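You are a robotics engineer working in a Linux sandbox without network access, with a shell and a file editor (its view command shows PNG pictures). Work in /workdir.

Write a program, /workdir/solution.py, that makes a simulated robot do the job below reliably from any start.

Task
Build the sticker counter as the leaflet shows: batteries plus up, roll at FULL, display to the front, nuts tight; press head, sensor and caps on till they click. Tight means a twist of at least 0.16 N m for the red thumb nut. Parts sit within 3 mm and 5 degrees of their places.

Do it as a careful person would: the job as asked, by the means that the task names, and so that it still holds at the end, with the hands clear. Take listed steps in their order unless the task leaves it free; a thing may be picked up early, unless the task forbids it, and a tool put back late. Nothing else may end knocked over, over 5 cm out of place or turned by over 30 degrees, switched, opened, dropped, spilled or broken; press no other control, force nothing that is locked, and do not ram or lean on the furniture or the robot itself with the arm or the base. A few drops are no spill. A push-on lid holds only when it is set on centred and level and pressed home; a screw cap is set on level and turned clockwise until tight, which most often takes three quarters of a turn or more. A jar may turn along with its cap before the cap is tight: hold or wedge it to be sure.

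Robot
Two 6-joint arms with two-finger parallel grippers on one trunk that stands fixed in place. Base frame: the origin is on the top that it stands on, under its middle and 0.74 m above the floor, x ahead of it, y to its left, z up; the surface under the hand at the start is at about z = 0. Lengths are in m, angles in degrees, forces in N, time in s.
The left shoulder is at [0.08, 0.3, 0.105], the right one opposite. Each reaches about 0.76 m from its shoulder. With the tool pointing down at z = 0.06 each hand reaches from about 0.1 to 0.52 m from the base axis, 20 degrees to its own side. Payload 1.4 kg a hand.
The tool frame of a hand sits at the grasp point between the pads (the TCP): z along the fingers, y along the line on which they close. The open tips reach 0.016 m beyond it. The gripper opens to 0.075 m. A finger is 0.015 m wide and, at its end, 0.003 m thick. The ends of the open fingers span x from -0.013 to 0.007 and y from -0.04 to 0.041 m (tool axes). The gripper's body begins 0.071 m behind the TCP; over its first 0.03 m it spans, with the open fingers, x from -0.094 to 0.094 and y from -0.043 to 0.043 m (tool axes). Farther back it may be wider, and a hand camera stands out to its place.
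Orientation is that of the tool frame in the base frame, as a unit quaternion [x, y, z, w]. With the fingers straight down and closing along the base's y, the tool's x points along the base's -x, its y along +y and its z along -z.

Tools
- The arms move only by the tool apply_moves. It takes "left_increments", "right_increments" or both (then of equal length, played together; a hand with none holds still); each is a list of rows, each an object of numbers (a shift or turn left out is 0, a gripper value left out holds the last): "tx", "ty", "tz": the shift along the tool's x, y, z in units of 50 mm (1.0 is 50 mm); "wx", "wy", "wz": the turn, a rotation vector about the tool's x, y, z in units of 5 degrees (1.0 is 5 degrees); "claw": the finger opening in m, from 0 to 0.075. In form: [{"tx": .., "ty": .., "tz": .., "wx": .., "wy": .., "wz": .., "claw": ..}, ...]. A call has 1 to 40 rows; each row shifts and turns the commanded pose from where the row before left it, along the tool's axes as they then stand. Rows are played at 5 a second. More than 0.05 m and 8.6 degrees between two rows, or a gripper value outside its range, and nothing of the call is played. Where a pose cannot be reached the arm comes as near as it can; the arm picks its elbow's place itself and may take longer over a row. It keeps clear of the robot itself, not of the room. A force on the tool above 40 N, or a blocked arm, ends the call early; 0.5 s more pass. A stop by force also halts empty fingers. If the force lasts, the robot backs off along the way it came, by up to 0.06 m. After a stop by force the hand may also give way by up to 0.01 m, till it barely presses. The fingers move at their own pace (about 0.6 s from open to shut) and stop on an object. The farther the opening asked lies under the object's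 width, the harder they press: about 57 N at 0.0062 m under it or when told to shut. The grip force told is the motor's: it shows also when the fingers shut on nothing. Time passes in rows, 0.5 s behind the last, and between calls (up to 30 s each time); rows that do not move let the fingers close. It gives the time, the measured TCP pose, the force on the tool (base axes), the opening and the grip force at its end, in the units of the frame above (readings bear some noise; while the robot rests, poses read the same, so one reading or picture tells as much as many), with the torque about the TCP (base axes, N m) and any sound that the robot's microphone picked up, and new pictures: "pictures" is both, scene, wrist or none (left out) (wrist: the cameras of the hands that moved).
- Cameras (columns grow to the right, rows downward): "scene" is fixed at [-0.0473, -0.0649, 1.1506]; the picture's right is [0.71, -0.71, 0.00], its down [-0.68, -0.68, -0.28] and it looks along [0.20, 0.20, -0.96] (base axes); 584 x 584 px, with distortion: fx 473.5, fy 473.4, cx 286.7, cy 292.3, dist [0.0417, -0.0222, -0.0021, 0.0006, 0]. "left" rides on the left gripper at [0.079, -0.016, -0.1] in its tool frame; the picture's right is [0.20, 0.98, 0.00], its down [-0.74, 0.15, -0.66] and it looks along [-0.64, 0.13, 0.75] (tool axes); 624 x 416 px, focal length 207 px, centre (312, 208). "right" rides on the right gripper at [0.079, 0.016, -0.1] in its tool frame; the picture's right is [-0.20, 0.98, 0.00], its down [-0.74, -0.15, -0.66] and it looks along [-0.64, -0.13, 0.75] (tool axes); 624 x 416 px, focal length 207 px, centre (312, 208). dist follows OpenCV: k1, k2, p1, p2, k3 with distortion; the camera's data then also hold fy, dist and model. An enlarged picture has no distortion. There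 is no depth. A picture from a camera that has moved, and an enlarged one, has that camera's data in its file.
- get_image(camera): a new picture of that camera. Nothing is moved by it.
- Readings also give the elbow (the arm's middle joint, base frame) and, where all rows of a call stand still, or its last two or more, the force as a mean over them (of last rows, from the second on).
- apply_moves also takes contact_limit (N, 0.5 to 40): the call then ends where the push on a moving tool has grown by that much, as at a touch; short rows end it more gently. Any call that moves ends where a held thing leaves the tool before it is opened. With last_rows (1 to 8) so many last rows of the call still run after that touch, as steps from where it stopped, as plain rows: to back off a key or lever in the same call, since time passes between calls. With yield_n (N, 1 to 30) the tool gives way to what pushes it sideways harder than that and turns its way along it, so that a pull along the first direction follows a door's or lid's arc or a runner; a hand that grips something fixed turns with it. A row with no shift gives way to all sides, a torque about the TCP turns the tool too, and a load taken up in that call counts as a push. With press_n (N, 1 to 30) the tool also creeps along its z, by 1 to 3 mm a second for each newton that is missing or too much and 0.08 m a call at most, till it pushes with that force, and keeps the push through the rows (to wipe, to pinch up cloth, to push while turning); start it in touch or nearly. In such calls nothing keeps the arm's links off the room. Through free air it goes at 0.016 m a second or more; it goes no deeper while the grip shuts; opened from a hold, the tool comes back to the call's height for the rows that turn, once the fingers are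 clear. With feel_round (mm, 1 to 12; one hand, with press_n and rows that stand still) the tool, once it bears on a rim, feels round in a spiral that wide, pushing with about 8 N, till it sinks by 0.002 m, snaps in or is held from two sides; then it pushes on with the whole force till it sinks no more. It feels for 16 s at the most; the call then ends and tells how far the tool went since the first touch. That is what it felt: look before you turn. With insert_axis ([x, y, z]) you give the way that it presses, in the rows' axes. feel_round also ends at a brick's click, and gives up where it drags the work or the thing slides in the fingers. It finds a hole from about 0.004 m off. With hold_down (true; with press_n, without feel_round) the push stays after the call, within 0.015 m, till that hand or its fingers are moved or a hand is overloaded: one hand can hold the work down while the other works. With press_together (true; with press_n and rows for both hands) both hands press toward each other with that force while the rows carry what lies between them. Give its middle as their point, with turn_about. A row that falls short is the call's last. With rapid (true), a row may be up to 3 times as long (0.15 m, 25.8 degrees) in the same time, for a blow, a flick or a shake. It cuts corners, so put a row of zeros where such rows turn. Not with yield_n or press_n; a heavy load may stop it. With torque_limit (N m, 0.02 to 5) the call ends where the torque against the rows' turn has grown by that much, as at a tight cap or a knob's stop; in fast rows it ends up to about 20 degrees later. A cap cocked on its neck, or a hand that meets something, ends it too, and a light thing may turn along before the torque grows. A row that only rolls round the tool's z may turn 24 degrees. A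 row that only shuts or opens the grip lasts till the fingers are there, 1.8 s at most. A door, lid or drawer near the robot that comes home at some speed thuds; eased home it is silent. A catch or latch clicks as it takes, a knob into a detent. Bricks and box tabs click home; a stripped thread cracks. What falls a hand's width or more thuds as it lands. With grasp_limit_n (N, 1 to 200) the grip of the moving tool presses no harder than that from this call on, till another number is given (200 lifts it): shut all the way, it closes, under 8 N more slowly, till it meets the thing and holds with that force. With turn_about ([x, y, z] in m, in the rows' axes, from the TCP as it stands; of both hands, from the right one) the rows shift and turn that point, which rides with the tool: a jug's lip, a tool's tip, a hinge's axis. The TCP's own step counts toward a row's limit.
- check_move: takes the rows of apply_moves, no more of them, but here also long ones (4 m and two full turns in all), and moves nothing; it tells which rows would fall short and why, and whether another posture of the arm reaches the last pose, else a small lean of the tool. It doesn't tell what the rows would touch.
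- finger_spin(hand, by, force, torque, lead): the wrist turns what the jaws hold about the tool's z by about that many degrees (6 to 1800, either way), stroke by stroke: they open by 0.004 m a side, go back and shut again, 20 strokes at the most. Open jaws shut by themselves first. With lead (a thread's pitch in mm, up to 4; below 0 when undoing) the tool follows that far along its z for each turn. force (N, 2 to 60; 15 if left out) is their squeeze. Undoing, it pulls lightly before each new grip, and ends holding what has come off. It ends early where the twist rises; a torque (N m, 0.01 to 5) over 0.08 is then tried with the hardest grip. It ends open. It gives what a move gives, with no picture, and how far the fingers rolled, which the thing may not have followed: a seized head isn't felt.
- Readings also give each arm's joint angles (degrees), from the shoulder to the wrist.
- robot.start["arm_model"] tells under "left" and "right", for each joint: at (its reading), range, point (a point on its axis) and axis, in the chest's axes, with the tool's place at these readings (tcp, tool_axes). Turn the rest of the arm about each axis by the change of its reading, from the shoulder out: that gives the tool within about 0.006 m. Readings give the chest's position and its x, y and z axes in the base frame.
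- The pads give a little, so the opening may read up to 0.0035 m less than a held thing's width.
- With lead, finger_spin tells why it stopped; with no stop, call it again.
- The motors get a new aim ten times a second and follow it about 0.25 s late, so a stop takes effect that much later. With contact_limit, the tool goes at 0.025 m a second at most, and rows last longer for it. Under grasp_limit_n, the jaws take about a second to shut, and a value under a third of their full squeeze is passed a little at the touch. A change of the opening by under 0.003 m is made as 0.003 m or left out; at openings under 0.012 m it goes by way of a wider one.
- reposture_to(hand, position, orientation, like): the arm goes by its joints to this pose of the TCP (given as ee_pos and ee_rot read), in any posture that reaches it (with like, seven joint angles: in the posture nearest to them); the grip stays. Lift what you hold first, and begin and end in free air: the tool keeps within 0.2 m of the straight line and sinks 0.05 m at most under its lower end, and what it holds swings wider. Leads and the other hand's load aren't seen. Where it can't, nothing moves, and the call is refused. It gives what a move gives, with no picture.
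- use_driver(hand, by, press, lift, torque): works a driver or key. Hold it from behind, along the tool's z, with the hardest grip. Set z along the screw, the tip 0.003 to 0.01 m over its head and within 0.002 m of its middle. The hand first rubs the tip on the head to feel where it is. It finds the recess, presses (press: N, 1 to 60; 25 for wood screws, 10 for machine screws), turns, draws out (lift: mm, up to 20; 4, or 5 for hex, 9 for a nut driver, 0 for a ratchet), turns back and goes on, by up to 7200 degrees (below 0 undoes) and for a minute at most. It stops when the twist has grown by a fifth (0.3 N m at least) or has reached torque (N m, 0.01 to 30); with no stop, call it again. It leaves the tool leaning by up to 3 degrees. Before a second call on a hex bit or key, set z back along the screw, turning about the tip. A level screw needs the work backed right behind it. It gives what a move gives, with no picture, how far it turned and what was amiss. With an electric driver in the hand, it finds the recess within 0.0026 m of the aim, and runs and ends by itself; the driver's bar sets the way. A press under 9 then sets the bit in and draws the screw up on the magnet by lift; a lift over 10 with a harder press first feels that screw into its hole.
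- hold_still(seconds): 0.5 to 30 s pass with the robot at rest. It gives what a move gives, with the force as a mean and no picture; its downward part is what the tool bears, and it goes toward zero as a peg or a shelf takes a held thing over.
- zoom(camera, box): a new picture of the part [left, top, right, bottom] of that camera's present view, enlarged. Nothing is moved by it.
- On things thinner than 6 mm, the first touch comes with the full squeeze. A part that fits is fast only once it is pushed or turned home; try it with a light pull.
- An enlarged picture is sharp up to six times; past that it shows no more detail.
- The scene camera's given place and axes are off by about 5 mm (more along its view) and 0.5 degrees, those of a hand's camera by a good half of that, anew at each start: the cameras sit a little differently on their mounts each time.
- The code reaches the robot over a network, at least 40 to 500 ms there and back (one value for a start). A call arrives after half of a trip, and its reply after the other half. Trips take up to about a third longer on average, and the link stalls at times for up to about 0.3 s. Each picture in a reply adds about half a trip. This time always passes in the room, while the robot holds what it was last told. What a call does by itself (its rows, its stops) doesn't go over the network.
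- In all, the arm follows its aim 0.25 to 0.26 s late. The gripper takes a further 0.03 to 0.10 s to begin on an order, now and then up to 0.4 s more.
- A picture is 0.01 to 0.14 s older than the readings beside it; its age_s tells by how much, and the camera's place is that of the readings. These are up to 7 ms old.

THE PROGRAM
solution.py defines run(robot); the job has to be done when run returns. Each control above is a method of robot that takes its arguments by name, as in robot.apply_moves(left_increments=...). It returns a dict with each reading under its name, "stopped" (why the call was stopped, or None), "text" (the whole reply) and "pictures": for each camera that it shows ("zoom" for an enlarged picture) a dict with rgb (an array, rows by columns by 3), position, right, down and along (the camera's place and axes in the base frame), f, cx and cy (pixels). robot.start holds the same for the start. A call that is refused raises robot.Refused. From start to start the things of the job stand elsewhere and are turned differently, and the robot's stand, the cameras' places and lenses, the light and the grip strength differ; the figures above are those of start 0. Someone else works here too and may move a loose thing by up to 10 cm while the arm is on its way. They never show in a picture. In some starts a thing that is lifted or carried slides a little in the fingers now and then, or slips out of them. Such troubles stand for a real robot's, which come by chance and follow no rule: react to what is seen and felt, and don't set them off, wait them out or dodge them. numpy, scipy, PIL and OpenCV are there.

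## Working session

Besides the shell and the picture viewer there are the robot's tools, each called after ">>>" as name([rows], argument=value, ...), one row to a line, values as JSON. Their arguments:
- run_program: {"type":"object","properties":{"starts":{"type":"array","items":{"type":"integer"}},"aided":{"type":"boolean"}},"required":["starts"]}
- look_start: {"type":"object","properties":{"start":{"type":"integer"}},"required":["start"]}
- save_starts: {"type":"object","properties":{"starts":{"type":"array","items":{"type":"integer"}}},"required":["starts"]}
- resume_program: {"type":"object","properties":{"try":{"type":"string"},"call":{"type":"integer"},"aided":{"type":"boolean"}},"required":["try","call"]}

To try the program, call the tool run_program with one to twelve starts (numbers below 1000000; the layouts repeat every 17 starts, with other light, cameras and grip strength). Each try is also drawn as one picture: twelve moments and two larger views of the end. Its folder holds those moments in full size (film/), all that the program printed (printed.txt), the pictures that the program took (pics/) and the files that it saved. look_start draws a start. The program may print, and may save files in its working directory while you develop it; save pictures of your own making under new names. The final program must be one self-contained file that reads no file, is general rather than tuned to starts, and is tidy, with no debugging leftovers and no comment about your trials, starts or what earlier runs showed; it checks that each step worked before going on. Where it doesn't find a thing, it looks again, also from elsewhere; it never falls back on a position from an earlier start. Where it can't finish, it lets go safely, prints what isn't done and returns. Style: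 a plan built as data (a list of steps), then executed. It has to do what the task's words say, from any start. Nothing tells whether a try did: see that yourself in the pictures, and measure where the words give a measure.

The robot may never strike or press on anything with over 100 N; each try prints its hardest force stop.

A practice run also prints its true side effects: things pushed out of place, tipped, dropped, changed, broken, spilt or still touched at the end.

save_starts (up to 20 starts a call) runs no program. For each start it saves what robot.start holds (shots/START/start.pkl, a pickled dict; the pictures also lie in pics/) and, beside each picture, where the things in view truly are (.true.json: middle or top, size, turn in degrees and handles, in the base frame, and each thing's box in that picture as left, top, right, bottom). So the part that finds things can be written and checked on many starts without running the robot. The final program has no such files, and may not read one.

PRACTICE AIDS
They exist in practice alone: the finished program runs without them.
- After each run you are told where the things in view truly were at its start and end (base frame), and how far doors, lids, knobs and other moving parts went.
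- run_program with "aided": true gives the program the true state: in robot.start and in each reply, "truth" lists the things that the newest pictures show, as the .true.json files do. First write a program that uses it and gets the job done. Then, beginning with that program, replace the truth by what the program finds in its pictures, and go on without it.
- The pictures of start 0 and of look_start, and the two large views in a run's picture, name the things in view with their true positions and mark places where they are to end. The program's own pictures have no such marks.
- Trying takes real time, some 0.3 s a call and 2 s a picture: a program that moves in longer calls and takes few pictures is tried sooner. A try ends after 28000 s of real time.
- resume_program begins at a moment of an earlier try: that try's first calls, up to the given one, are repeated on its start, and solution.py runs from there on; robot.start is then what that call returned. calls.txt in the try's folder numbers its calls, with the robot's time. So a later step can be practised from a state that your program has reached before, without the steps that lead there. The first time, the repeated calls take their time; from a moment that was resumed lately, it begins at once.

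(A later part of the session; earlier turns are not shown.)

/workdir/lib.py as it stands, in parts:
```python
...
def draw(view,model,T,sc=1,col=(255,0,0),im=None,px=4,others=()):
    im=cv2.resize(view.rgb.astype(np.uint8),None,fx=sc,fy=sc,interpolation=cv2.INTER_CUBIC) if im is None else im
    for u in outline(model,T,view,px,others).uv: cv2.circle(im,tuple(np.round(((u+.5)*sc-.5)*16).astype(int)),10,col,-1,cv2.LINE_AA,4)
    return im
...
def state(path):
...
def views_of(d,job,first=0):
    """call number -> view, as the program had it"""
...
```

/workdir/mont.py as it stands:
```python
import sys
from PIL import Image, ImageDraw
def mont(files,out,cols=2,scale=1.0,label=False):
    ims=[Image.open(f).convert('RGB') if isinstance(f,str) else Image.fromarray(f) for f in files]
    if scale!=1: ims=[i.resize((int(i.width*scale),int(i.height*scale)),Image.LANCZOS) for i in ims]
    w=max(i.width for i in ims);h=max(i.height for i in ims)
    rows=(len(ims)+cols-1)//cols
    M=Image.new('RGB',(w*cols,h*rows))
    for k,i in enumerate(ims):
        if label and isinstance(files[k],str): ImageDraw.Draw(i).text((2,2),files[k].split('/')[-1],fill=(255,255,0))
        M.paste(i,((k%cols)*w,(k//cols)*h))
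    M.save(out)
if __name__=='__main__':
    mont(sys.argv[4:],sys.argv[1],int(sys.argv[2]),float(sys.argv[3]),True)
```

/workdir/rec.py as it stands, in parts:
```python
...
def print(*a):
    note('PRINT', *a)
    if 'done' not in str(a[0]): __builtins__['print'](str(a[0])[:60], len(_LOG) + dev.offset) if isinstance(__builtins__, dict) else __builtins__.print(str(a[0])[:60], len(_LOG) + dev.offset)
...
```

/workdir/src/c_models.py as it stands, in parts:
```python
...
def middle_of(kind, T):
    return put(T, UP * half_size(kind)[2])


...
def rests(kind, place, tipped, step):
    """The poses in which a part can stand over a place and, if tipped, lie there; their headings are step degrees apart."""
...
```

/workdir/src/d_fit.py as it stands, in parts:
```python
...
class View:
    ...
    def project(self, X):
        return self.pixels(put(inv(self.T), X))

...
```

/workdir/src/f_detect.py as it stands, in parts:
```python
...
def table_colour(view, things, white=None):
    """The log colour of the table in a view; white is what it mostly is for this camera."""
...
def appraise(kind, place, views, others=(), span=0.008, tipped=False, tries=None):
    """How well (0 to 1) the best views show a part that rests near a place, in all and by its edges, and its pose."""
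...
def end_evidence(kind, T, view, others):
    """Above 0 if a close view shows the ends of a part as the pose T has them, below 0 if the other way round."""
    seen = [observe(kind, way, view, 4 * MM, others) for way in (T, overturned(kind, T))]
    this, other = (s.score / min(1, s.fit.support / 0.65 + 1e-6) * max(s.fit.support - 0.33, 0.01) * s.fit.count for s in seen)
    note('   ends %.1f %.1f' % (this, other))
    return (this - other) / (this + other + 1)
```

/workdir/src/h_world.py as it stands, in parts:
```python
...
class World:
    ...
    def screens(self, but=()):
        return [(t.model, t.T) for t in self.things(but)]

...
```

```bash
cd /workdir && cat src/j_eyes.py
```

```text
# ---------------------------------------------------------------- looking round

# Where the left hand looks from (x, y, z in m, heading and lean in degrees); the right one mirrors it.
LOOKS = [(0.26, 0.30, 0.16, 75, 0), (0.245, 0.31, 0.15, 110, 0), (0.30, 0.30, 0.155, 20, 0), (0.40, 0.29, 0.16, 15, 15),
         (0.38, 0.17, 0.155, -15, 15), (0.27, 0.24, 0.16, -35, 0), (0.26, 0.07, 0.16, -55, 8), (0.22, 0.20, 0.16, -95, 0)]
FIND_ORDER = ("platter", "flange", "roll", "head", "sensor", "nut", "battery", "core", "bush", "cap", "roller")
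LIKELY, SURE = 0.33, 0.62  # scores of a part seen from afar
SHELVES = (0.02, 0.036, 0.073)  # where on the base a part can land: on the plate, a platter or a flange


def display_evidence(head, view):
    """Above 0 if the view shows the head's display on its -y face, below 0 if on the other."""
    eye = put(inv(head.T), view.T[:3, 3])
    side = np.sign(eye[1])
    tones = []
    for low, high in ((42, 54), (8, 28)):
        X = put(head.T, grid(np.linspace(-17, 17, 12), [15.5 * side], np.linspace(low, high, 5)) * MM)
        X = X[view.shows(X)]
        if len(X) < 25:
            return 0.0
        colour = np.log(view.sample(view.project(X)[None])[0] + 4)
        tones.append(np.median(colour[:, 1] - colour[:, 2]))
    sight = eye - [0, 0.0155 * side, 0.048]
    pixels = 0.02 * view.f / norm(sight) * abs(unit(sight)[1])
    note('   display', view.arm.side, side, '%.2f px %.0f' % (tones[0] - tones[1], pixels))
    return -side * np.clip((tones[0] - tones[1] - 0.1) / 0.08, -1, 1) * np.clip((pixels - 4) / 10, 0, 2)


class Eyes:
    """Moves the hands about and keeps the world up to date with what their cameras see."""

    def __init__(self, robot):
        self.arms = [Arm(robot, side) for side in SIDE]
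        self.world = World()
        self.mistaken, self.last_seen = [], {}
        self.upset = False  # whether the part that is sought may have fallen over

    def travel(self, arm, goal, width=None):
        """Takes a hand to a pose; the other one first gets out of the way."""
        other = next(a for a in self.arms if a is not arm)
        for mover, idle, to, claw in ((other, arm, look_pose(other.side, *PARK), 0.0), (arm, other, goal, width)):
            if mover is arm or norm(mover.T[:3, 3] - to[:3, 3]) > 0.03:
                joints = route(self.world, mover, to, claw or 0.0, idle.T)
                mover.way_in = to[:3, 3]
                if not mover.follow(joints, 0.025 if mover.load else 0.04, claw=claw):
                    raise Setback(f"the {mover.side} arm was stopped on its way")

    def picture(self, arm, around=None):
        view = arm.picture(around)
        view.white = table_colour(view, self.world.screens(), arm.white)
        return view

    def sweep(self):
        """Whole views of the empty hands from all the lookouts that are clear."""
        views = []
        for arm, look in itertools.product(self.arms, LOOKS):
            T = look_pose(arm.side, *look)
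            if arm.load is None and can_stand(self.world, arm, T, 0.012):
                self.travel(arm, T, 0.0)
                views.append(self.picture(arm))
        return views

    def find_mounts(self):
        """Measures where each camera sits on its hand."""
        for arm in self.arms:
            best = (0, arm.kinematics.mount)
            for look in (LOOKS[2], LOOKS[5], LOOKS[0], LOOKS[7]):
                self.travel(arm, look_pose(arm.side, *look), 0.075)
                view = arm.picture(put(arm.T, grid([0.0], [-0.056, 0.056], [-0.03, 0.025])))
                view.screens = []
                best = max(best, (fit_mount(arm.kinematics, view, arm.width), arm.kinematics.mount), key=lambda b: b[0])
                note('   mount', arm.side, '%.2f' % best[0], (arm.kinematics.mount - arm.kinematics.told_mount)[:3, 3] / MM)
                if best[0] > 0.8:
                    break
            arm.kinematics.mount = best[1]

    def calibrate(self, views):
        """Finds the base, and with it as the landmark how the arms' readings err."""
        guess = guess_base(views)
        near = [view for view in views if len(outline(BASE, guess, view).X) > 60]
        ways = [(T, [search_base(view, T) for view in near]) for T in (guess, guess @ upright(0, 0, 0, np.pi))]
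        T, fits = max(ways, key=lambda way: sum(fit.support * fit.count for fit in way[1]))
        base = Thing("base", T)
        for _ in range(3):
            sightings = [sighting(view.arm.kinematics, view, base, fit, spread(0.1, 0.2))
                         for view, fit in zip(near, fits) if fit.support > 0.5 and fit.count > 50]
            if len({s.kinematics for s in sightings}) < 2:
                raise Setback("the base was not seen with both hands")
            misses = adjust(sightings, 8)
            for view in views:
                view.T = view.arm.kinematics.camera(view)
            near, fits = views, [fit_edges(BASE, base.T, [view], spread(2, 10), (8, 4, 2, 1)) for view in views]
        note('   base', base.T[:2, 3] / MM, heading(base.T) / DEG, ''.join(s.kinematics.side[0] for s in sightings), misses.round())
        self.world.base = base
        for arm in self.arms:
            own = [view for view in views if view.arm is arm]
            arm.white = np.median([table_colour(view, self.world.screens()) for view in own], 0)
            for view in own:
                view.white = table_colour(view, self.world.screens(), arm.white)

    def survey(self):
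        """Measures the arms and finds the base and the parts."""
        self.world = World()
        self.find_mounts()
        views = self.sweep()
        self.calibrate(views)
        self.world.learn(views)
        if self.take_stock(views, FIND_ORDER, 10):
            self.world.clutter = self.world.unexplained() & ~self.world.bare

    def find_base(self):
        """Looks all round for a base that has been moved."""
        world, views = self.world, self.sweep()
        guess = guess_base(views)
        fits = [fit_edges(world.assembly(), T, views, spread([0.3, 0.3, 4], [20, 20, 2]), (16, 8, 4, 2, 1))
                for T in (world.base.T, guess, guess @ upright(0, 0, 0, np.pi))]
        fit = max(fits, key=lambda fit: fit.support)
        note('   find base', [round(f.support, 2) for f in fits], fit.T[:3, 3] / MM, heading(fit.T) / DEG)
        if fit.support < 0.3:
            raise Setback("the base was not found")
        world.move_base(fit.T)
        world.learn(views)
        world.chart()

    def missing(self, kinds):
        return [kind for kind in kinds for _ in range(KINDS[kind].count - sum(p.kind == kind for p in self.world.parts))]

    def chance(self, kind, level):
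        """A map of how likely a part that is not known yet rests at a level."""
        world = self.world
        chance = (reach_to(MAP) < 0.7) & (MAP[..., 0] > 0) & ~world.clutter & ~world.footprints(0.003, level + 0.004)
        chance = chance * (world.footprints(0.002, level - 0.002) if level else np.where(grown(~world.broad, 0.005), 1, 0.3))
        for place in (place for other, place in self.mistaken if other == kind):
            chance[norm(MAP[..., :2] - place[:2]) < 0.02] = 0
        return chance

    def detect(self, kinds, views, newest, place=None):
        """Adds the missing parts that the newest views suggest, or that are near a place, if all the views bear it out."""
        world = self.world
        for kind, wanted in Counter(self.missing(kinds)).items():
            guesses = [] if place is None else [appraise(kind, place, newest[-1:], world.screens(), 0.03, self.upset)]
            for level in (0.0, *SHELVES)[:4 if self.upset else 1]:
                chance = self.chance(kind, level)
                for tipped in (False, True)[:1 + (self.upset and kind not in DISCS)] if chance.any() else ():
                    for k, spot in enumerate(proposals(kind, newest, world.unexplained(), chance, level, tipped)):
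                        if k > 2 * wanted and sum(guess.score > SURE for guess in guesses) >= wanted:
                            break
                        guesses.append(appraise(kind, spot, views, world.screens(), tipped=tipped))
            for guess in sorted(guesses, key=lambda guess: -guess.score):
                middle = middle_of(kind, guess.T)
                taken = any(distance_to(model, put(inv(T), middle)) < 0.002 for model, T in world.screens())
                if guess.score > LIKELY and kind in self.missing(kinds) and not taken and not world.clutter[cell_of(middle)]:
                    world.parts.append(Thing(kind, guess.T, guess.score * (0.5 if self.upset else 1)))
                    note('   found', kind, middle / MM, guess.T[:3, 2], '%.2f' % guess.score)
        world.chart()

    def look_at(self, place, radius, along=None):
        """A whole and an enlarged view of a place from near by; none if no hand gets there."""
        arm, T = viewpoint(self.world, self.arms, place, radius / 2, along)
        note('   look at', place / MM, arm and arm.side)
        if arm is None:
            return []
        self.travel(arm, T, 0.0)
        views = [self.picture(arm), self.picture(arm, place + radius * grid(*[[-0.8, 0.8]] * 3))]
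        self.world.learn(views[:1])
        return views

    def inspect(self, part):
        """Takes a close look at a doubtful part, and forgets it if it isn't there."""
        middle = middle_of(part.kind, part.T)
        views = self.look_at(middle, max(part.radius, part.height / 3) + 0.035)
        place = np.r_[middle[:2], round(underside(part.kind, part.T), 3)]
        guess = max((appraise(part.kind, place, views[1:], self.world.screens([part]), 0.015, self.upset, tries)
                     for tries in ([part.T], None)), key=lambda guess: guess.score)
        note('   inspect', part.kind, middle / MM, '%.2f -> %.2f sup %.2f' % (part.score, *guess[:2]), (middle_of(part.kind, guess.T) - middle) / MM, guess.T[:3, 2])
        for view in views[1:]: dev.show(view, [(part.model, guess.T)])
        if guess.score > 0.5 or (guess.score > 0.2 and guess.support > 0.5):
            part.T, part.score = guess.T, 1.0
            if self.upset and part.kind not in TUBES + DISCS:
                self.find_ends(part, views[1])
        else:
            self.world.parts.remove(part)
            self.mistaken.append((part.kind, middle))
        return views

    def take_stock(self, views, kinds, looks):
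        """Finds the parts of some kinds in the views and, if need be, by so many more looks at what is unexplained or unseen."""
        world, newest, place = self.world, views, None
        untried = (reach_to(MAP) < 0.66) & (reach_to(MAP) > 0.08) & (MAP[..., 0] > 0.02)
        self.mistaken = []
        world.chart()
        while looks >= 0:
            self.detect(kinds, views, newest, place)
            doubtful = [part for part in world.loose() if part.score < SURE]
            for part in doubtful:
                views = views + self.inspect(part)
            if not self.missing(kinds):
                break
            newest, place, looks = views, None, looks - (0.5 if doubtful else 1)
            if not doubtful and looks >= 0:
                newest = []
                while not newest and untried.any():
                    unseen = (0.1 + (~world.bare & grown(world.bare, 0.025))) * (1.02 - world.seen) ** 2 * np.where(world.broad, 0.1, 1)
                    interest = (cv2.GaussianBlur(0.1 * unseen, (0, 0), 0.015 / CELL)
                                + cv2.GaussianBlur(np.float32(world.unexplained()), (0, 0), 0.005 / CELL) * (0.8 - reach_to(MAP)))
                    place = MAP[np.unravel_index((interest * untried).argmax(), interest.shape)]
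                    untried &= norm(MAP - place) > 0.05
                    newest = self.look_at(place + 0.02 * UP, 0.07)
                views, looks = views + newest, looks if newest else -1
        world.chart()
        world.confirm()
        for head in world.loose("head") if "head" in kinds else ():
            self.find_display(head, views)
        return not self.missing(kinds)

    def search(self, kind):
        """Looks for a part that has gone astray: round the place where it was last, then everywhere."""
        self.world.start_afresh()
        views = [view for along in (None, *np.eye(3)[:2]) if kind in self.last_seen
                 for view in self.look_at(self.last_seen[kind] * [1, 1, 0] + 0.02 * UP, 0.11, along)]
        if not (views and self.take_stock(views, [kind], 1)):
            more, self.upset = self.sweep(), kind in self.last_seen
            self.world.learn(more)
            self.take_stock(views + more, [kind], 10)

    def find_ends(self, part, view):
        """Turns the frame of a part that has fallen so that its ends are the right way round."""
        others = self.world.screens([part])
        evidence = end_evidence(part.kind, part.T, view, others)
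        if abs(evidence) < 0.15:
            along = None if abs(part.T[2, 2]) > 0.5 else part.T[:3, 2]
            for view in self.look_at(middle_of(part.kind, part.T), max(half_size(part.kind)) + 0.02, along)[1:]:
                evidence += end_evidence(part.kind, part.T, view, others)
        if evidence < -0.05 * part.T[2, 2]:
            part.T = overturned(part.kind, part.T)

    def find_display(self, head, views):
        """Turns the frame of a standing head so that its display is on the -y face."""
        if not stands(head.T):
            return
        evidence = sum(display_evidence(head, view) for view in views)
        if abs(evidence) < 1:
            evidence += sum(display_evidence(head, view) for view in self.look_at(put(head.T, UP * 0.04), 0.05, head.T[:3, 1]))
        if evidence < 0:
            head.T = head.T @ upright(0, 0, 0, np.pi)
        note('   head', head.T[:2, 3] / MM, heading(head.T) / DEG, 'evidence %.1f' % evidence)
```

```bash
cd /workdir && cat src/k_job.py src/l_run.py; cat rec.py; cat x3.py
```

```text
# ---------------------------------------------------------------- the job

# at: the place on the base; gates: the heights of the part's foot at which it has to pass something; seat: that at
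# which it is home (all mm); finish: what is left to do there.
Step = namedtuple("Step", "name kind at gates seat finish")
PLAN = (
    [Step(f"battery {k + 1}", "battery", at, (45.6,), 20.5, "set") for k, at in enumerate(CELLS)]
    + [Step("sensor", "sensor", SOCKET, (29.5,), 20, "click"), Step("head", "head", HOLDER, (71, 45.6), 20, "click")]
    + [Step(f"bush {k + 1}", "bush", at, (100, 85.3), 20, "set") for k, at in enumerate(SPINDLES)]
    + [Step(f"platter {k + 1}", "platter", at, (100, 85.3), 32, "set") for k, at in enumerate(SPINDLES)]
    + [Step("full roll", "roll", SPINDLES[0], (100, 68), 36, "set"), Step("empty core", "core", SPINDLES[1], (100, 68), 36, "set")]
    + [Step(f"flange {k + 1}", "flange", at, (100, 85.3), 70, "set") for k, at in enumerate(SPINDLES)]
    + [Step(f"nut {k + 1}", "nut", at, (100,), 86, "tighten") for k, at in enumerate(SPINDLES)]
    + [Step(f"roller {k + 1}", "roller", at, (78,), 34, "set") for k, at in enumerate(PINS)]
    + [Step(f"cap {k + 1}", "cap", at, (78,), 70, "click") for k, at in enumerate(PINS)]
)
# Ever wider guesses at how a part has moved in the fingers (degrees about their line, mm along the tool's x and z),
# and the fit that is good enough to stop at.
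SLIDES = [(grid([0], [0, -2, 2], [0, -2, 2]), 0.6), (grid([0], [-8, -5, -2, 2, 5, 8], [-2, 1, 4, 7, 10]), 0.6),
          (grid(np.arange(-24, 25, 7), [0], [0, 4]), 0.42), (grid(np.arange(-90, 91, 9), [-5, 0, 5], [0, 4, 8]), 0)]
HOVER = 8 * MM
TRIES = 10
PITCH = 1.3  # of the nuts' thread (mm a turn)
SNUG, TIGHT = 0.2, 0.38  # the twists (N m) at which a nut is at its seat and, with the joints' friction, surely tight


def on_axis(step, height, spin=0.0):
    """The pose on the base of a step's part with its foot at a height (mm)."""
    return upright(*np.multiply([*step.at, height], MM), spin)


def rise_of(step):
    """How far the hand goes straight up from a part that it has fitted."""
    return max((step.gates[0] - step.seat) * MM + HOVER, lift_of(step.kind, np.eye(4)))


class Job(Eyes):
    def __init__(self, robot):
        super().__init__(robot)
        self.fitted = {}
        self.subject = None  # the loose or held part of the step at hand

    def choose(self, step):
        """The loose part for a step, so that it and its like travel least."""
        parts = self.world.loose(step.kind)
        goals = [(self.world.base.T @ on_axis(s, s.seat))[:3, 3] for s in PLAN[PLAN.index(step):] if s.kind == step.kind]
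        if not parts:
            raise Setback(f"no {step.kind} was found")
        return min(itertools.permutations(parts),
                   key=lambda row: sum(norm(p.T[:3, 3] - g) ** 2 for p, g in zip(row, goals)) - (row[0].T[2, 3] > 0.012))[0]

    def pick(self, part, stance):
        arm, kind, width = self.arms[stance.arm], part.kind, width_of(part.kind, stance.face)
        part.T, lift = stance.rest, lift_of(kind, stance.rest) * UP
        self.travel(arm, shifted(tool_at(kind, part.T, stance.spin, stance.lean), lift), min(width + PLAY, 0.075))
        view = self.picture(arm, part.box(0.012))
        fit = observe(kind, part.T, view, 0.01, self.world.screens([part])).fit
        note('   hover', '0 sup %.2f' % fit.support, (fit.T - part.T)[:3, 3] / MM, untwist(inv(part.T) @ fit.T)[:3] / DEG)
        dev.show(view, [(part.model, fit.T)])
        if fit.support < 0.25:
            raise PartMoved(f"the {kind} is not where it was")
        grasp = tool_at(kind, fit.T, stance.spin, stance.lean)
        self.world.awkward.append(grasp)
        for goal, options in ((shifted(grasp, lift), {}), (shifted(grasp, 2 * MM * UP), {"contact_limit": 6})):
            if not arm.move(goal, **options):
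                raise Setback(f"the fingers met something on their way to the {kind}")
            if arm.short and norm((arm.T - goal)[:3, 3]) > min(2 + 2 * len(self.world.awkward), 9) * MM:
                raise Awkward(f"the hand can't get to the {kind} this way")
        arm.settle(grasp[:3, 3], 0.8 * MM)
        arm.grip(0.0, grasp_limit_n=GRASPS[kind].force)
        note('   gripped', arm.width / MM, 'F', arm.force)
        if abs(arm.width - width + 0.001) > 0.004:
            raise Setback(f"the fingers missed the {kind}")
        self.world.awkward.pop()
        part.grip, part.stance, part.width, arm.load = inv(arm.T) @ fit.T, stance, arm.width, part
        part.grip[1, 3] -= middle_of(kind, part.grip)[1]
        arm.shift(lift)
        arm.recentre()

    def measure_load(self, arm, view):
        """Finds how the part sits in the fingers; it may have slid or swung there."""
        part, tool, pinch = arm.load, view.T @ inv(arm.kinematics.mount), pose(None, PINCH)
        A = adjoint(inv(pinch) @ part.grip)
        prior = A.T @ spread([0.4, 1.5, 0.6], [2.5, 0.6, 2]) @ A + unspun(part.kind)
        best = (-1, None)
        for slides, enough in SLIDES:
            for swing, x, z in slides:
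                T = tool @ pinch @ pose(rot([0, swing * DEG, 0]), (x * MM, 0, z * MM)) @ inv(pinch) @ part.grip
                fit = fit_edges(part.model, T, [view], prior, (3, 2, 1), spacing=4)
                best = max(best, (fit.support - 0.002 * norm([min(abs(swing), 30), x, z]), fit), key=lambda b: b[0])
            if best[0] > enough:
                break
        note('   in hand', 'sup %.2f n %d' % (best[1].support, best[1].count), untwist(inv(pinch) @ inv(tool) @ best[1].T @ inv(part.grip) @ pinch) / np.repeat([DEG, MM], 3), len(slides))
        part.grip = inv(tool) @ best[1].T
        part.T = arm.T @ part.grip

    def put_down(self, arm, stance):
        """Lays or stands the held part on the table."""
        part, kind = arm.load, arm.load.kind
        lift = lift_of(kind, stance.rest) * UP
        self.travel(arm, shifted(tool_at(kind, stance.rest, stance.spin, stance.lean), lift))
        part.T = arm.T @ part.grip
        view = arm.picture(part.box(0.006))
        self.measure_load(arm, view)
        dev.show(view, [(part.model, part.T)])
        askew = turn_onto(part.T[:3, 2], stance.rest[:3, 2])
        if norm(askew) > stance.slack + 12 * DEG:
            raise Setback(f"the {kind} has swung in the fingers")
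        if norm(askew) > stance.slack + 2 * DEG:
            arm.move(pose(rot(askew - unit(askew) * stance.slack) @ arm.T[:3, :3], arm.T[:3, 3]))
        for limit in (4, 8):
            arm.shift(-(underside(kind, arm.T @ part.grip) + 8 * MM) * UP, 0.003, contact_limit=limit)
            note('   down at %.1f askew %.0f' % (underside(kind, arm.T @ part.grip) / MM, norm(askew) / DEG))
            if underside(kind, arm.T @ part.grip) < 8 * MM:
                self.let_go(arm, lift)
                part.T = settled(kind, part.T, middle_of(kind, part.T) * [1, 1, 0])
                return
        self.world.bare &= norm((MAP - part.T[:3, 3])[..., :2]) > 0.04
        raise Setback(f"the place for the {kind} is taken")

    def let_go(self, arm, lift):
        part = arm.load
        arm.ease()
        part.T, part.grip, arm.load = arm.T @ part.grip, None, None
        arm.grip(arm.width + RELEASE)
        arm.shift(lift)
        arm.recentre()

    def sight_base(self, views, held=()):
        """The pose of the base in the measure of the hand that took the views, the first of which is a whole one."""
        world = self.world
        model, others = world.assembly(), [(part.model, part.T) for part in [*world.loose(), *held]]
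        for leeway, reaches in ((1, (8, 4, 2)), (3, (20, 12, 6, 3))):
            rough = fit_edges(model, world.base.T, views[:1], spread(leeway, 4 * leeway), reaches, others)
            fit = fit_edges(model, rough.T, views, spread(0.5, 2), (3, 2, 1), others)
            note('   base', 'sup %.2f n %d' % (fit.support, fit.count), untwist(inv(world.base.T) @ fit.T) / np.repeat([DEG, MM], 3))
            for view in views[1:]: dev.show(view, others[len(others) - len(held):] + [(model, fit.T)])
            if fit.support > 0.35:
                return fit.T
        raise BaseMoved("the base is not where it was")

    def look_down(self, arm):
        """Measures the held part and, in the same view, the base under it."""
        part = arm.load
        part.T = arm.T @ part.grip
        views = [arm.picture(), arm.picture(np.r_[part.box(0.004), [part.T[:3, 3] - 0.035 * UP]])]
        self.measure_load(arm, views[1])
        if not stands(part.T):
            raise Setback(f"the {part.kind} has swung in the fingers")
        return self.sight_base(views, [part])

    def lower(self, arm, step, base):
        """Threads the held part through its gates till it is home or sure to slide there.  Returns the base's pose as last seen."""
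        part, gates, misses, jams = arm.load, list(step.gates), 0, 0
        spin = 0 if part.kind in BOXES else heading(inv(base) @ arm.T @ part.grip)
        home = step.seat + 2.5 if step.finish == "set" else step.gates[-1] - 3

        def tool(z):
            return base @ on_axis(step, z, spin) @ inv(part.grip)

        def height():
            return put(inv(base), (arm.T @ part.grip)[:3, 3])[2] / MM

        def say(what): off = inv(base @ on_axis(step, 0)) @ arm.T @ part.grip; note('   %s %.1f' % (what, height()), off[:2, 3] / MM, 'tilt', off[:2, 2] / DEG, 'F', arm.force, 'w %.1f' % (arm.width / MM))
        while misses < 15 and jams < 4:
            last = len(gates) == 1
            if misses % 5 < 2:
                arm.move(tool(gates[0] + 3))
                if last and not misses + jams:
                    base = self.look_down(arm)
                arm.settle(tool(gates[0] + 2.5)[:3, 3], 0.5 * MM if last else 1.0 * MM)
                say('over')
            else:
                arm.rub(tool(gates[0])[:3, 3], (0.7 * (misses % 5) - 0.1 + 0.12 * (misses // 5)) * MM)
                say('rubbed')
            way = ((step.seat - 6 if last else gates[1] + 3) - height()) * MM * base[:3, 2]
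            if arm.shift(way, 0.002, contact_limit=5) and not last:
                gates, misses = gates[1:], 0
                continue
            say('stopped at')
            if home < height() and (misses % 5 in (0, 4) or height() < gates[0] - 1.5):
                base = self.look_down(arm)
                say('seen')
            if home < height() < gates[0] - 1.5:
                arm.press(10, 4)
                arm.ease()
                say('pushed to')
            if height() <= home or (jams and step.finish == "set" and height() < step.gates[-1] - 5):
                return base
            if height() < gates[0] - 1.5:
                gates = [height(), *[gate for gate in gates[1:] if gate < height() - 4]]
                misses, jams = 0, jams + 1
            else:
                misses += 1
        raise Setback(f"the {part.kind} did not go in")

    def click(self, arm, step):
        """Presses the held part on till it clicks."""
        for force in (28, 28, 30):
            if "snap" not in arm.sounds:
                arm.press(force, 10)
                arm.ease()
        if "snap" not in arm.sounds:
            raise Setback(f"the {step.kind} did not click")

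    def height_of(self, step, part, view, base, heights):
        """The height (mm), near one of the heights, at which a view shows a part in a step's place; infinite if it doesn't."""
        others = self.world.screens([part])
        prior = spread([0.3, 0.3, 1], [0.8, 0.8, 3]) + unspun(part.kind)
        fit = max((fit_edges(part.model, base @ on_axis(step, z), [view], prior, (3, 2, 1), others, 4) for z in heights),
                  key=lambda fit: fit.support)
        note('   placed', 'sup %.2f n %d col %.2f' % (fit.support, fit.count, match(part.kind, fit.T, np.zeros((1, 3)), view, others).score[0]), put(inv(base @ on_axis(step, step.seat)), fit.T[:3, 3]) / MM)
        dev.show(view, [(part.model, fit.T)])
        return put(inv(base), fit.T[:3, 3])[2] / MM if fit.support > (0.33 if part.kind == "nut" else 0.42) else np.inf

    def take_as_fitted(self, step, part, height):
        """Books a part that was seen at a height in a step's place, if that is low enough."""
        if height < (step.gates[0] if step.finish == "tighten" else step.seat + 4):
            self.fitted[step], self.subject = part, None
            part.seat = on_axis(step, height if step.finish == "tighten" else step.seat)
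            self.world.move_base(self.world.base.T)
        return step in self.fitted

    def insert(self, step, stance):
        arm, part = self.arms[stance.arm], self.subject
        hover = (step.gates[0] - step.seat) * MM + HOVER
        self.travel(arm, shifted(tool_at(part.kind, stance.rest, stance.spin, stance.lean), hover * UP))
        arm.sounds = ""
        base = self.lower(arm, step, self.look_down(arm))
        self.world.move_base(base)
        if step.finish == "click":
            self.click(arm, step)
            part.clicked = True
        self.let_go(arm, rise_of(step) * UP)
        near = put(inv(base), part.T[:3, 3])[2] / MM if step.finish == "tighten" else step.seat
        height = self.height_of(step, part, self.picture(arm, part.box(0.012)), base, near + np.array([0, -3, 3]))
        if not self.take_as_fitted(step, part, height):
            raise Setback(f"the {part.kind} is not seen in its place")

    def tighten(self, step):
        """Screws a nut down stroke by stroke, tightens it in small steps, and sees that it is at its seat."""
        nut, opening = self.fitted[step], width_of("nut", 0) + RELEASE
        arm, lean, spins = plan_strokes(self.world, self.arms, nut, self.world.base.T @ on_axis(step, step.seat))
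        note('   strokes', arm.side, lean / DEG, spins[[0, -1]] / DEG)
        base, middle = self.world.base.T, len(spins) // 2

        def tool(above, spin):
            return tool_at("nut", base @ on_axis(step, step.seat + above), spin, lean)

        self.travel(arm, tool(30, spins[middle]), opening)
        base = self.sight_base([arm.picture(), arm.picture(nut.box(0.03))])
        arm.move(tool(30, spins[middle]))
        if not arm.move(tool(3, spins[middle]), contact_limit=8):
            raise Setback("the fingers met something on their way to the nut")
        reached, snug, tight = middle, False, False
        for _ in range(int(24 * np.pi / np.ptp(spins))):
            arm.play([arm.aim_for(tool(3, spin)) for spin in spins[reached::-1]])
            arm.recentre()
            arm.settle(tool(3, spins[0])[:3, 3], 1.2 * MM)
            arm.grip(0.0, grasp_limit_n=40 if snug else 20)
            if abs(arm.width - width_of("nut", 0)) > 4 * MM:
                raise Setback("the fingers missed the nut")
            turns = np.arange(3, 90, 3) * DEG if snug else spins[0] - spins[1:]
            aims = [arm.aim_for(tool(2.5 - PITCH * turn / (2 * np.pi), spins[0] - turn)) for turn in turns[turns <= np.ptp(spins)]]
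            if snug:
                snug = tight = arm.wring(aims, TIGHT)
            else:
                snug = not arm.play(aims, torque_limit=SNUG)
            reached = int(abs(wrap(spins - heading(inv(base) @ arm.T) + np.pi)).argmin())
            note('   stroke', reached, 'twist %.2f' % arm.twist, (arm.T - tool(3, spins[reached]))[:3, 3] / MM, arm.force)
            arm.grip(opening)
            if tight:
                break
        arm.play([arm.aim_for(tool(4, spin)) for spin in np.linspace(spins[reached], spins[middle], abs(reached - middle) + 1)])
        arm.move(tool(30, spins[middle]))
        views = [arm.picture(), self.picture(arm, nut.box(0.03))]
        nut.seat = on_axis(step, step.seat)
        self.world.move_base(base)
        height = self.height_of(step, nut, views[1], self.sight_base(views), step.seat + np.arange(0, 11, 2.5))
        if not tight or height > step.seat + 4:
            raise Setback("the nut is not tight")

    def bring(self, step):
        """Takes a part to its place, by way of the table if one grasp won't do."""
        part = self.subject = self.choose(step)
        for _ in range(5):
            goal = self.world.base.T @ on_axis(step, step.seat)
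            carry = plan_carry(self.world, self.arms, part, goal, rise_of(step))
            self.pick(part, carry.start)
            if np.array_equal(carry.end.rest, goal):
                return self.insert(step, carry.end)
            self.put_down(self.arms[carry.end.arm], carry.end)
            if not stands(carry.start.rest):
                views = self.inspect(part)
                if part not in self.world.parts:
                    break
                if part.kind == "head":
                    self.find_display(part, views)
        raise Setback(f"the {part.kind} is not ready to be fitted")

    def check_place(self, step, part):
        """Looks from two sides whether a part is on the axis of its step, and books it there."""
        for along in self.world.base.T[:3, 1::-1].T:
            views = self.look_at(put(self.world.base.T @ on_axis(step, step.seat), 0.7 * part.height * UP), part.radius + 0.04, along)
            if views:
                base = self.sight_base(views)
                height = self.height_of(step, part, views[1], base, np.arange(step.seat, step.gates[0], 3.5))
                if np.isfinite(height):
                    part.T = self.world.base.T @ on_axis(step, height)
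                    self.world.parts.append(part)
                    if step.finish != "click" or part.clicked:
                        self.take_as_fitted(step, part, height)
                    return True
        return False

    def empty_hands(self):
        """Backs both hands out and puts down what they still hold."""
        for arm in self.arms:
            if arm.load:
                arm.load.T = arm.T @ arm.load.grip
            arm.back_out()
        for arm in self.arms:
            if arm.load:
                self.put_down(arm, plan_unload(self.world, self.arms, arm))

    def recover(self, step, setback):
        """Empties the hands and finds out where the base and the step's part are now."""
        world, part = self.world, self.subject
        if isinstance(setback, BaseMoved):
            for arm in self.arms:
                arm.back_out()
            self.find_base()
        was_held = any(arm.holds() for arm in self.arms)
        self.empty_hands()
        if was_held or step in self.fitted or isinstance(setback, Awkward):
            return
        self.upset = part is not None and not (isinstance(setback, PartMoved) and stands(part.T))
        if part in world.parts:
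            part.grip, self.last_seen[part.kind] = None, middle_of(part.kind, part.T)
            world.parts.remove(part)
            if norm((inv(world.base.T @ on_axis(step, 0)) @ part.T)[:2, 3]) < 0.03 and self.check_place(step, part):
                return
        self.search(step.kind)

    def do(self, step):
        if step not in self.fitted:
            self.bring(step)
        if step.finish == "tighten":
            self.tighten(step)

    def persist(self, step):
        """Does a step, and after a setback recovers and tries again.  Tells whether it was done."""
        self.subject, setback, self.world.awkward = None, None, []
        for _ in range(TRIES):
            try:
                if setback:
                    self.recover(step, setback)
                self.do(step)
                return True
            except Setback as error:
                setback = error
                print(f"{step.name}: {setback}")
                dev.setback(self, step, setback)
        return False

    def leave(self):
        """Lets go of everything and takes the hands out of the way."""
        for _ in range(3):
            try:
                self.empty_hands()
                for arm in self.arms:
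                    self.travel(arm, look_pose(arm.side, *PARK), 0.0)
                return
            except Setback as setback:
                print(f"leaving: {setback}")


def run(robot):
    job, steps = Job(robot), list(PLAN)
    for _ in range(3):
        try:
            job.survey()
            break
        except Setback as setback:
            print(f"survey: {setback}")
    while job.world.base is not None and steps and job.persist(steps[0]):
        print(f"{steps.pop(0).name}: done")
    job.leave()
    print("Not done: " + ", ".join(step.name for step in steps) if steps else "The sticker counter is built.")

# ---- development recorder ----
import pickle as _pk, traceback as _tb, time as _time, resource as _res, os as _os
np.set_printoptions(precision=1, suppress=True, linewidth=200)
_LOG = []
_NOTES = []
def _strip(r):
    r = dict(r)
    if 'pictures' in r:
        r['pictures'] = {c: {k: v for k, v in p.items() if k != 'rgb'} for c, p in r['pictures'].items()}
    return r
def note(*a):
    _NOTES.append('[%d] ' % (len(_LOG) + dev.offset) + ' '.join(('%.3g' % x) if isinstance(x, float) else str(x) for x in a))
class _Rec:
    def __init__(s, robot):
        s._r = robot; s.start = robot.start; s.Refused = robot.Refused
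    def __getattr__(s, name):
        def call(**kw):
            try:
                r = getattr(s._r, name)(**kw)
            except s._r.Refused as e:
                _LOG.append((name, kw, 'REFUSED ' + str(e))); note('REFUSED', name, e); raise
            _LOG.append((name, kw, _strip(r)))
            return r
        return call
class _P(_pk.Pickler):
    def persistent_id(s, o):
        if isinstance(o, _Rec): return 'robot'
        if isinstance(o, type) and globals().get(o.__name__) is o and o.__module__ == __name__: return o.__name__
class dev:
    offset = 0; shown = 0; LAST = 20; STATE = None
    def show(view, things):
        im = np.ascontiguousarray(view.rgb.astype(np.uint8)[..., ::-1])
        for i, (m, T) in enumerate(things):
            for u in outline(m, T, view, 6, things[:i] + things[i + 1:]).uv: cv2.circle(im, tuple(np.round(u * 16).astype(int)), 12, [(255, 0, 255), (0, 255, 0), (255, 255, 0)][i % 3], -1, cv2.LINE_AA, 4)
        dev.shown += 1; cv2.imwrite('s%04d_%03d.jpg' % (len(_LOG) + dev.offset, dev.shown), im[::-1, ::-1])
    def save(job, k, name=None):
        job.done = k; job.calls = len(_LOG) + dev.offset; room, job.world.room = job.world.room, None
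        import gzip
        with gzip.open('state%02d.pkl' % (name or k), 'wb', 1) as f: _P(f).dump(job)
        job.world.room = room; note('state', name or k, 'cpu %.0f mem %d' % (_time.process_time(), _res.getrusage(0).ru_maxrss / 1000))
    def load(path, robot):
        import gzip
        class U(_pk.Unpickler):
            def persistent_load(s, name): return robot if name == 'robot' else globals()[name]
        job = U(gzip.open(path, 'rb')).load(); job.world.chart(); return job
    def resume(robot):
        for path in (dev.STATE or '').split():
            job = dev.load('/workdir/' + path, robot)
            if all(norm(a.read[:3, 3] - robot.start[a.side + '_ee_pos']) < .002 for a in job.arms): dev.offset = job.calls; return job
        assert robot.start['t'] < 1, 'no state fits'
    def setback(job, step, e):
        dev.count += 1
        note('SETBACK', e, [(a.T @ a.load.grip)[:3, 3] / MM for a in job.arms if a.load]); job.pending = e
        dev.save(job, PLAN.index(step), 30 + dev.count)
    count = 0; FAULTS = {}
def print(*a):
    note('PRINT', *a)
    if 'done' not in str(a[0]): __builtins__['print'](str(a[0])[:60], len(_LOG) + dev.offset) if isinstance(__builtins__, dict) else __builtins__.print(str(a[0])[:60], len(_LOG) + dev.offset)
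def _run(robot):
    job = dev.resume(robot) or Job(robot)
    if job.world.base is None:
        job.survey()
    failed = []
    for step in PLAN[job.__dict__.get('done', 0):dev.LAST]:
        e, job.pending = job.__dict__.get('pending'), None
        if e:
            try: job.recover(step, e)
            except Setback as e2: note('SETBACK in resumed recovery', e2)
        else: dev.save(job, PLAN.index(step))
        note(step.name.upper())
        if not job.persist(step):
            failed.append(step.name); job.leave()
            if len(failed) > 2: break
        job.pending = None
    job.leave()
    dev.save(job, dev.LAST); print('FAILED', failed) if failed else print('ALL OK')
def run(robot):
    try:
        _run(_Rec(robot))
    except Exception:
        note(_tb.format_exc()); print('CRASH', _tb.format_exc()[-70:])
    finally:
        _pk.dump((_strip(robot.start), _LOG), open('rec.pkl', 'wb'))
        open('notes.txt', 'w').write('\n'.join(_NOTES) + '\n')
# drops every part once, at a random moment of its first carry
CHAINS = [[0, 1, 2, 3], [4, 6, 8, 10, 5, 9], [14, 17, 15, 18, 12], [2, 3, 0, 14]]
_dice = None; _armed = [False]
_follow = Arm.follow
def follow(self, joints, step, **options):
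    if self.load is None or not _armed[0]: return _follow(self, joints, step, **options)
    _armed[0] = False
    aims, poses = [self.aim], forward(self.side, joints)
    for T, after in itertools.zip_longest(poses, poses[1:]):
        if after is None or len(line(aims[-1], after, step)) > 1: aims += line(aims[-1], T, step)
    n = int(_dice.integers(2, len(aims)))
    aims = aims[:n + 3]
    rows = [dict(zip(ROW_NAMES, (untwist(inv(a) @ b) / ROW_UNITS).tolist())) for a, b in zip(aims, aims[1:])][:40]
    rows[max(0, len(rows) - 3)]['claw'] = min(.075, self.width + .012)
    self.take(self.call('apply_moves', **{self.side + '_increments': rows})); self.aim = self.read
    self.stopped = 'left the tool'
    raise Setback('DROPPED')
Arm.follow = follow
def _run(robot):
    global _dice
    h = int(sum(robot.start['left_ee_pos'] + robot.start['right_ee_pos']) * 1e4 + .5); _dice = np.random.default_rng(h)
    job = Job(robot); job.survey(); dev.save(job, 0); failed = []

    for k in CHAINS[h % 4]:
        step = PLAN[k]
        if k == 9: step = step._replace(seat=32, gates=(100,))
        if k == 12: step = step._replace(gates=(100,))
        note(step.name.upper()); _armed[0] = True
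        if k == 9: PLAN_.append(step)
        if not job.persist(step): failed.append(step.name); job.leave()
        if len(_LOG) > 800: break
    job.leave(); dev.save(job, 20); print('FAILED', failed) if failed else print('ALL OK')
PLAN_ = PLAN
Job.tighten = lambda self, step: None
```

```bash
cd /workdir && cat t.py | head -60; cat smoke.py | head -60; ls runs | tail -20; ls runs/022_start39 | head -40
```

```text
from lib import *
import re,lib
def nut(b,h,t,r=13.3):
    return Kind(2,[Lathe((0,0),(4.2,0,'hole'),(6.9,0,'gold'),(6.9,b),(0,b)),Lathe((0,b),(r,b,'red'),(r,h,'red'),(0,h,'red')),Lathe((6.9,h),(6.9,h+t),(4.2,h+t,'gold'),(0,h+t,'hole'))],h+t,14)
cases=[]
d='runs/022_start39';job=state(d+'/state32.pkl');V,log=views_of(d,job,360);w=job.world;w.parts=[p for p in w.parts if not(p.kind=='nut' and p.T[1,3]>.1)]
N=open(d+'/notes.txt').read()
P={int(m.group(1)):np.array(m.group(2).split(),float)*MM for m in re.finditer(r'\[(\d+)\] +inspect nut \[([^\]]*)\]',N)}
for k,kk,inv_ in((381,381,0),(529,529,0),(427,427,1),(479,479,1),(383,381,0),(531,529,0),(429,427,1),(481,479,1)):
    v=V[k];v.white=table_colour(v,w.screens(),v.arm.white);cases.append(('39:%d'%k,v,P[kk]*[1,1,0],inv_,w.screens()))
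for s in (36,38,40):
    d='runs/022_start%d'%s;job=state(d+'/state12.pkl');V,log=views_of(d,job,job.calls);w=job.world
    k=min(k for k,v in V.items() if v.enlarged and k>job.calls);v=V[k];p=min(w.loose('nut'),key=lambda p:norm(p.T[:3,3]-v.tool[:3,3]));v.white=table_colour(v,w.screens(),v.arm.white);cases.append(('%d:%d'%(s,k),v,p.T[:3,3],0,w.screens([p])))
for par in ((2.5,12.5,.5),(2.5,12.5,.8),(3,12.5,.5),(3,13,.3),(3,13,.6),(2.3,12.3,.7,13),(2.8,12.6,.6,13),(2,12.5,.5,13)):
    KINDS['nut']=kind=nut(*par);row=[];S=[]
    for id,v,p,inv_,o in cases:
        R=[observe('nut',settled('nut',pose(rot([f*np.pi,0,0])),p),v,.01,o) for f in (inv_,1-inv_)]
        row.append('%+.2f'%(R[0].fit.support-R[1].fit.support));S.append(R[0].fit.support)
    print(par,'%.3f'%np.mean(S),' '.join(row))
from lib import *
import sys,time
r=Replay(sys.argv[1]);t=time.time()
try: run(r) if 0 else (lambda j:(j.survey(),[j.fit(s) for s in PLAN]))(Job(r))
except Replay.End as e: print('end',e,r.i,time.time()-t)
021_start2
021_start4
021_start5
021_start6
021_start7
021_start8
021_start9
022_start36
022_start38
022_start39
022_start40
022_start41
022_start42
022_start43
022_start44
022_start45
022_start46
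022_start47
022_start48
023_start36
calls.txt
film
film.png
notes.txt
pics
printed.txt
rec.pkl
s0044_001.jpg
s0046_002.jpg
s0055_003.jpg
s0060_004.jpg
s0069_005.jpg
s0072_006.jpg
s0080_007.jpg
s0083_008.jpg
s0091_009.jpg
s0094_010.jpg
s0102_011.jpg
s0105_012.jpg
s0115_013.jpg
s0118_014.jpg
s0127_015.jpg
s0129_016.jpg
s0136_017.jpg
s0141_018.jpg
s0155_019.jpg
s0157_020.jpg
s0166_021.jpg
s0171_022.jpg
s0177_023.jpg
s0179_024.jpg
s0189_025.jpg
s0195_026.jpg
s0205_027.jpg
s0207_028.jpg
s0227_029.jpg
s0229_030.jpg
s0238_031.jpg
s0243_032.jpg
s0248_033.jpg
```

```bash
cd /workdir && cat > t.py <<'E'
from lib import *
import re,time
d='runs/022_start39';job=state(d+'/state32.pkl');V,log=views_of(d,job,360);w=job.world;w.parts=[p for p in w.parts if not(p.kind=='nut' and p.T[1,3]>.1)]
N=open(d+'/notes.txt').read()
P={int(m.group(1)):np.array(m.group(2).split(),float)*MM for m in re.finditer(r'\[(\d+)\] +inspect (?:nut|cap) \[([^\]]*)\]',N)}
print(sorted(P))
for k,kk,inv_ in((381,381,0),(529,529,0),(427,427,1),(479,479,1),(383,381,0),(531,529,0),(429,427,1),(481,479,1)):
    v=V[k];v.white=table_colour(v,w.screens(),v.arm.white)
    g=appraise('nut',P[kk]*[1,1,0],[v],w.screens(),.015,True)
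    print(k,'inv',inv_,'guess up %.1f score %.2f'%(g.T[2,2],g.score),'ev %.2f'%(end_evidence('nut',g.T,v,w.screens())*np.sign(g.T[2,2])))
w.parts=[p for p in w.parts if p.kind!='cap']
for k,inv_ in((850,0),(931,0),(893,1)):
    v=V[k];v.white=table_colour(v,w.screens(),v.arm.white)
    g=appraise('cap',P[k]*[1,1,0],[v],w.screens(),.015,True)
    print(k,'inv',inv_,'guess up %.1f score %.2f'%(g.T[2,2],g.score),'ev %.2f'%(end_evidence('cap',g.T,v,w.screens())*np.sign(g.T[2,2])))
E
time python3 t.py; sed -n 1,60p dev.py
```

```text
[381, 396, 411, 427, 442, 479, 495, 512, 529, 850, 868, 893, 913, 931]
   ends 38.1 27.6
381 inv 0 guess up 1.0 score 0.70 ev 0.16
   ends 0.9 1.4
529 inv 0 guess up 0.0 score 0.26 ev -0.16
   ends 42.5 24.0
427 inv 1 guess up -1.0 score 0.69 ev -0.27
   ends 37.6 22.6
479 inv 1 guess up -1.0 score 0.65 ev -0.24
   ends 1.8 2.6
383 inv 0 guess up 0.0 score 0.24 ev -0.15
   ends 2.2 2.3
531 inv 0 guess up -0.0 score 0.26 ev 0.02
   ends 37.0 22.0
429 inv 1 guess up -1.0 score 0.53 ev -0.25
   ends 30.5 16.2
481 inv 1 guess up -1.0 score 0.51 ev -0.30
   ends 0.9 0.9
850 inv 0 guess up 0.0 score 0.47 ev 0.02
   ends 0.8 0.7
931 inv 0 guess up -0.0 score 0.45 ev -0.07
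   ends 0.4 4.4
893 inv 1 guess up 0.0 score 0.38 ev -0.70
import pickle,glob,os,json,numpy as np,cv2
np.set_printoptions(precision=2,suppress=True,linewidth=200)
def rd(f): return cv2.imread(f)[...,::-1].copy()
def load(d,pics=True):
    """start, calls of a recorded try, with the pictures put back"""
    start,log=pickle.load(open(d+'/rec.pkl','rb'))
    files=sorted(glob.glob(d+'/pics/*.png'),key=lambda f:int(os.path.basename(f).split('_')[0]))
    first=[f for f in files if os.path.basename(f).startswith('000')];files=[f for f in files if f not in first]
    for c,p in start.get('pictures',{}).items():
        if os.path.exists(f'{d}/pics/000_{c}.png'): p['file']=f'{d}/pics/000_{c}.png';p['rgb']=rd(p['file'])
    n=sum(len(r.get('pictures',{})) for _,_,r in log if isinstance(r,dict));files=files[len(files)-n:] if n else []
    for name,kw,r in log:
        if isinstance(r,dict):
            for c,p in r.get('pictures',{}).items():
                f=next(f for f in files if f.endswith(c+'.png'));files.remove(f);p['file']=f
                if pics: p['rgb']=rd(f)
    return start,log
class Replay:
    class Refused(Exception): pass
    class End(BaseException): pass
    def __init__(s,d,stop=None): s.start,s.log=load(d,False);s.i=0;s.stop=stop or len(s.log)
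    def __getattr__(s,name):
        def call(**kw):
            if s.i>=s.stop: raise s.End()
            n,k,r=s.log[s.i];s.i+=1
            if n!=name: raise s.End(f'call {s.i}: {n} recorded, {name} asked')
            if isinstance(r,str): raise s.Refused(r)
            r=dict(r);r['pictures']={c:dict(p,rgb=rd(p['file'])) for c,p in r.get('pictures',{}).items()}
            return r
        return call
def truth(s):
    a={}
    for c in ['scene','left','right']:
        for x in json.load(open(f'/workdir/shots/{s%17}/pics/000_{c}.true.json'))['things']: a[(x['name'],tuple(x['centre']))]=x
    return list(a.values())
real	0m35.057s
user	0m31.109s
sys	0m1.691s
```

```bash
cd /workdir && cat > t.py <<'E'
from lib import *
import re,time
d='runs/022_start39';job=state(d+'/state32.pkl');V,log=views_of(d,job,360);w=job.world;w.parts=[p for p in w.parts if not(p.kind=='nut' and p.T[1,3]>.1)]
N=open(d+'/notes.txt').read()
P={int(m.group(1)):np.array(m.group(2).split(),float)*MM for m in re.finditer(r'\[(\d+)\] +inspect (?:nut|cap) \[([^\]]*)\]',N)}
w.parts=[p for p in w.parts if p.kind!='cap']
ims=[]
for kind,k,kk,inv_ in(('nut',381,381,0),('nut',529,529,0),('nut',427,427,1),('nut',383,381,0),('nut',531,529,0),('cap',850,850,0),('cap',931,931,0),('cap',893,893,1)):
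    v=V[k];v.white=table_colour(v,w.screens(),v.arm.white);p=P[kk]*[1,1,0];row=[]
    R=list(rests(kind,p,True,15))
    for up in (1,0,-1):
        g=appraise(kind,p,[v],w.screens(),.015,True,[T for T in R if abs(T[2,2]-up)<.1])
        row.append('%d: %.2f sup %.2f'%(up,g.score,g.support))
        im=draw(v,KINDS[kind].model,g.T);c=v.project(middle_of(kind,g.T)).astype(int)
        ims.append(np.ascontiguousarray(np.pad(im,((110,110),(110,110),(0,0)))[c[1]:c[1]+220,c[0]:c[0]+220][::-1,::-1]))
    print(kind,k,inv_,row)
cv2.imwrite('v/a.png',np.vstack([np.hstack(ims[i:i+6]) for i in range(0,24,6)])[...,::-1])
E
time python3 t.py
```

```text
nut 381 0 ['1: 0.70 sup 0.60', '0: 0.27 sup 0.27', '-1: 0.58 sup 0.51']
nut 529 0 ['1: 0.75 sup 0.63', '0: 0.26 sup 0.25', '-1: 0.63 sup 0.54']
nut 427 1 ['1: 0.58 sup 0.49', '0: 0.29 sup 0.28', '-1: 0.69 sup 0.60']
nut 383 0 ['1: 0.60 sup 0.53', '0: 0.24 sup 0.25', '-1: 0.38 sup 0.41']
nut 531 0 ['1: 0.61 sup 0.51', '0: 0.26 sup 0.27', '-1: 0.43 sup 0.41']
cap 850 0 ['1: 0.94 sup 0.78', '0: 0.47 sup 0.35', '-1: 0.78 sup 0.63']
cap 931 0 ['1: 0.95 sup 0.77', '0: 0.45 sup 0.33', '-1: 0.75 sup 0.62']
cap 893 1 ['1: 0.91 sup 0.71', '0: 0.38 sup 0.31', '-1: 0.83 sup 0.66']
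real	0m25.776s
user	0m23.716s
sys	0m0.734s
```

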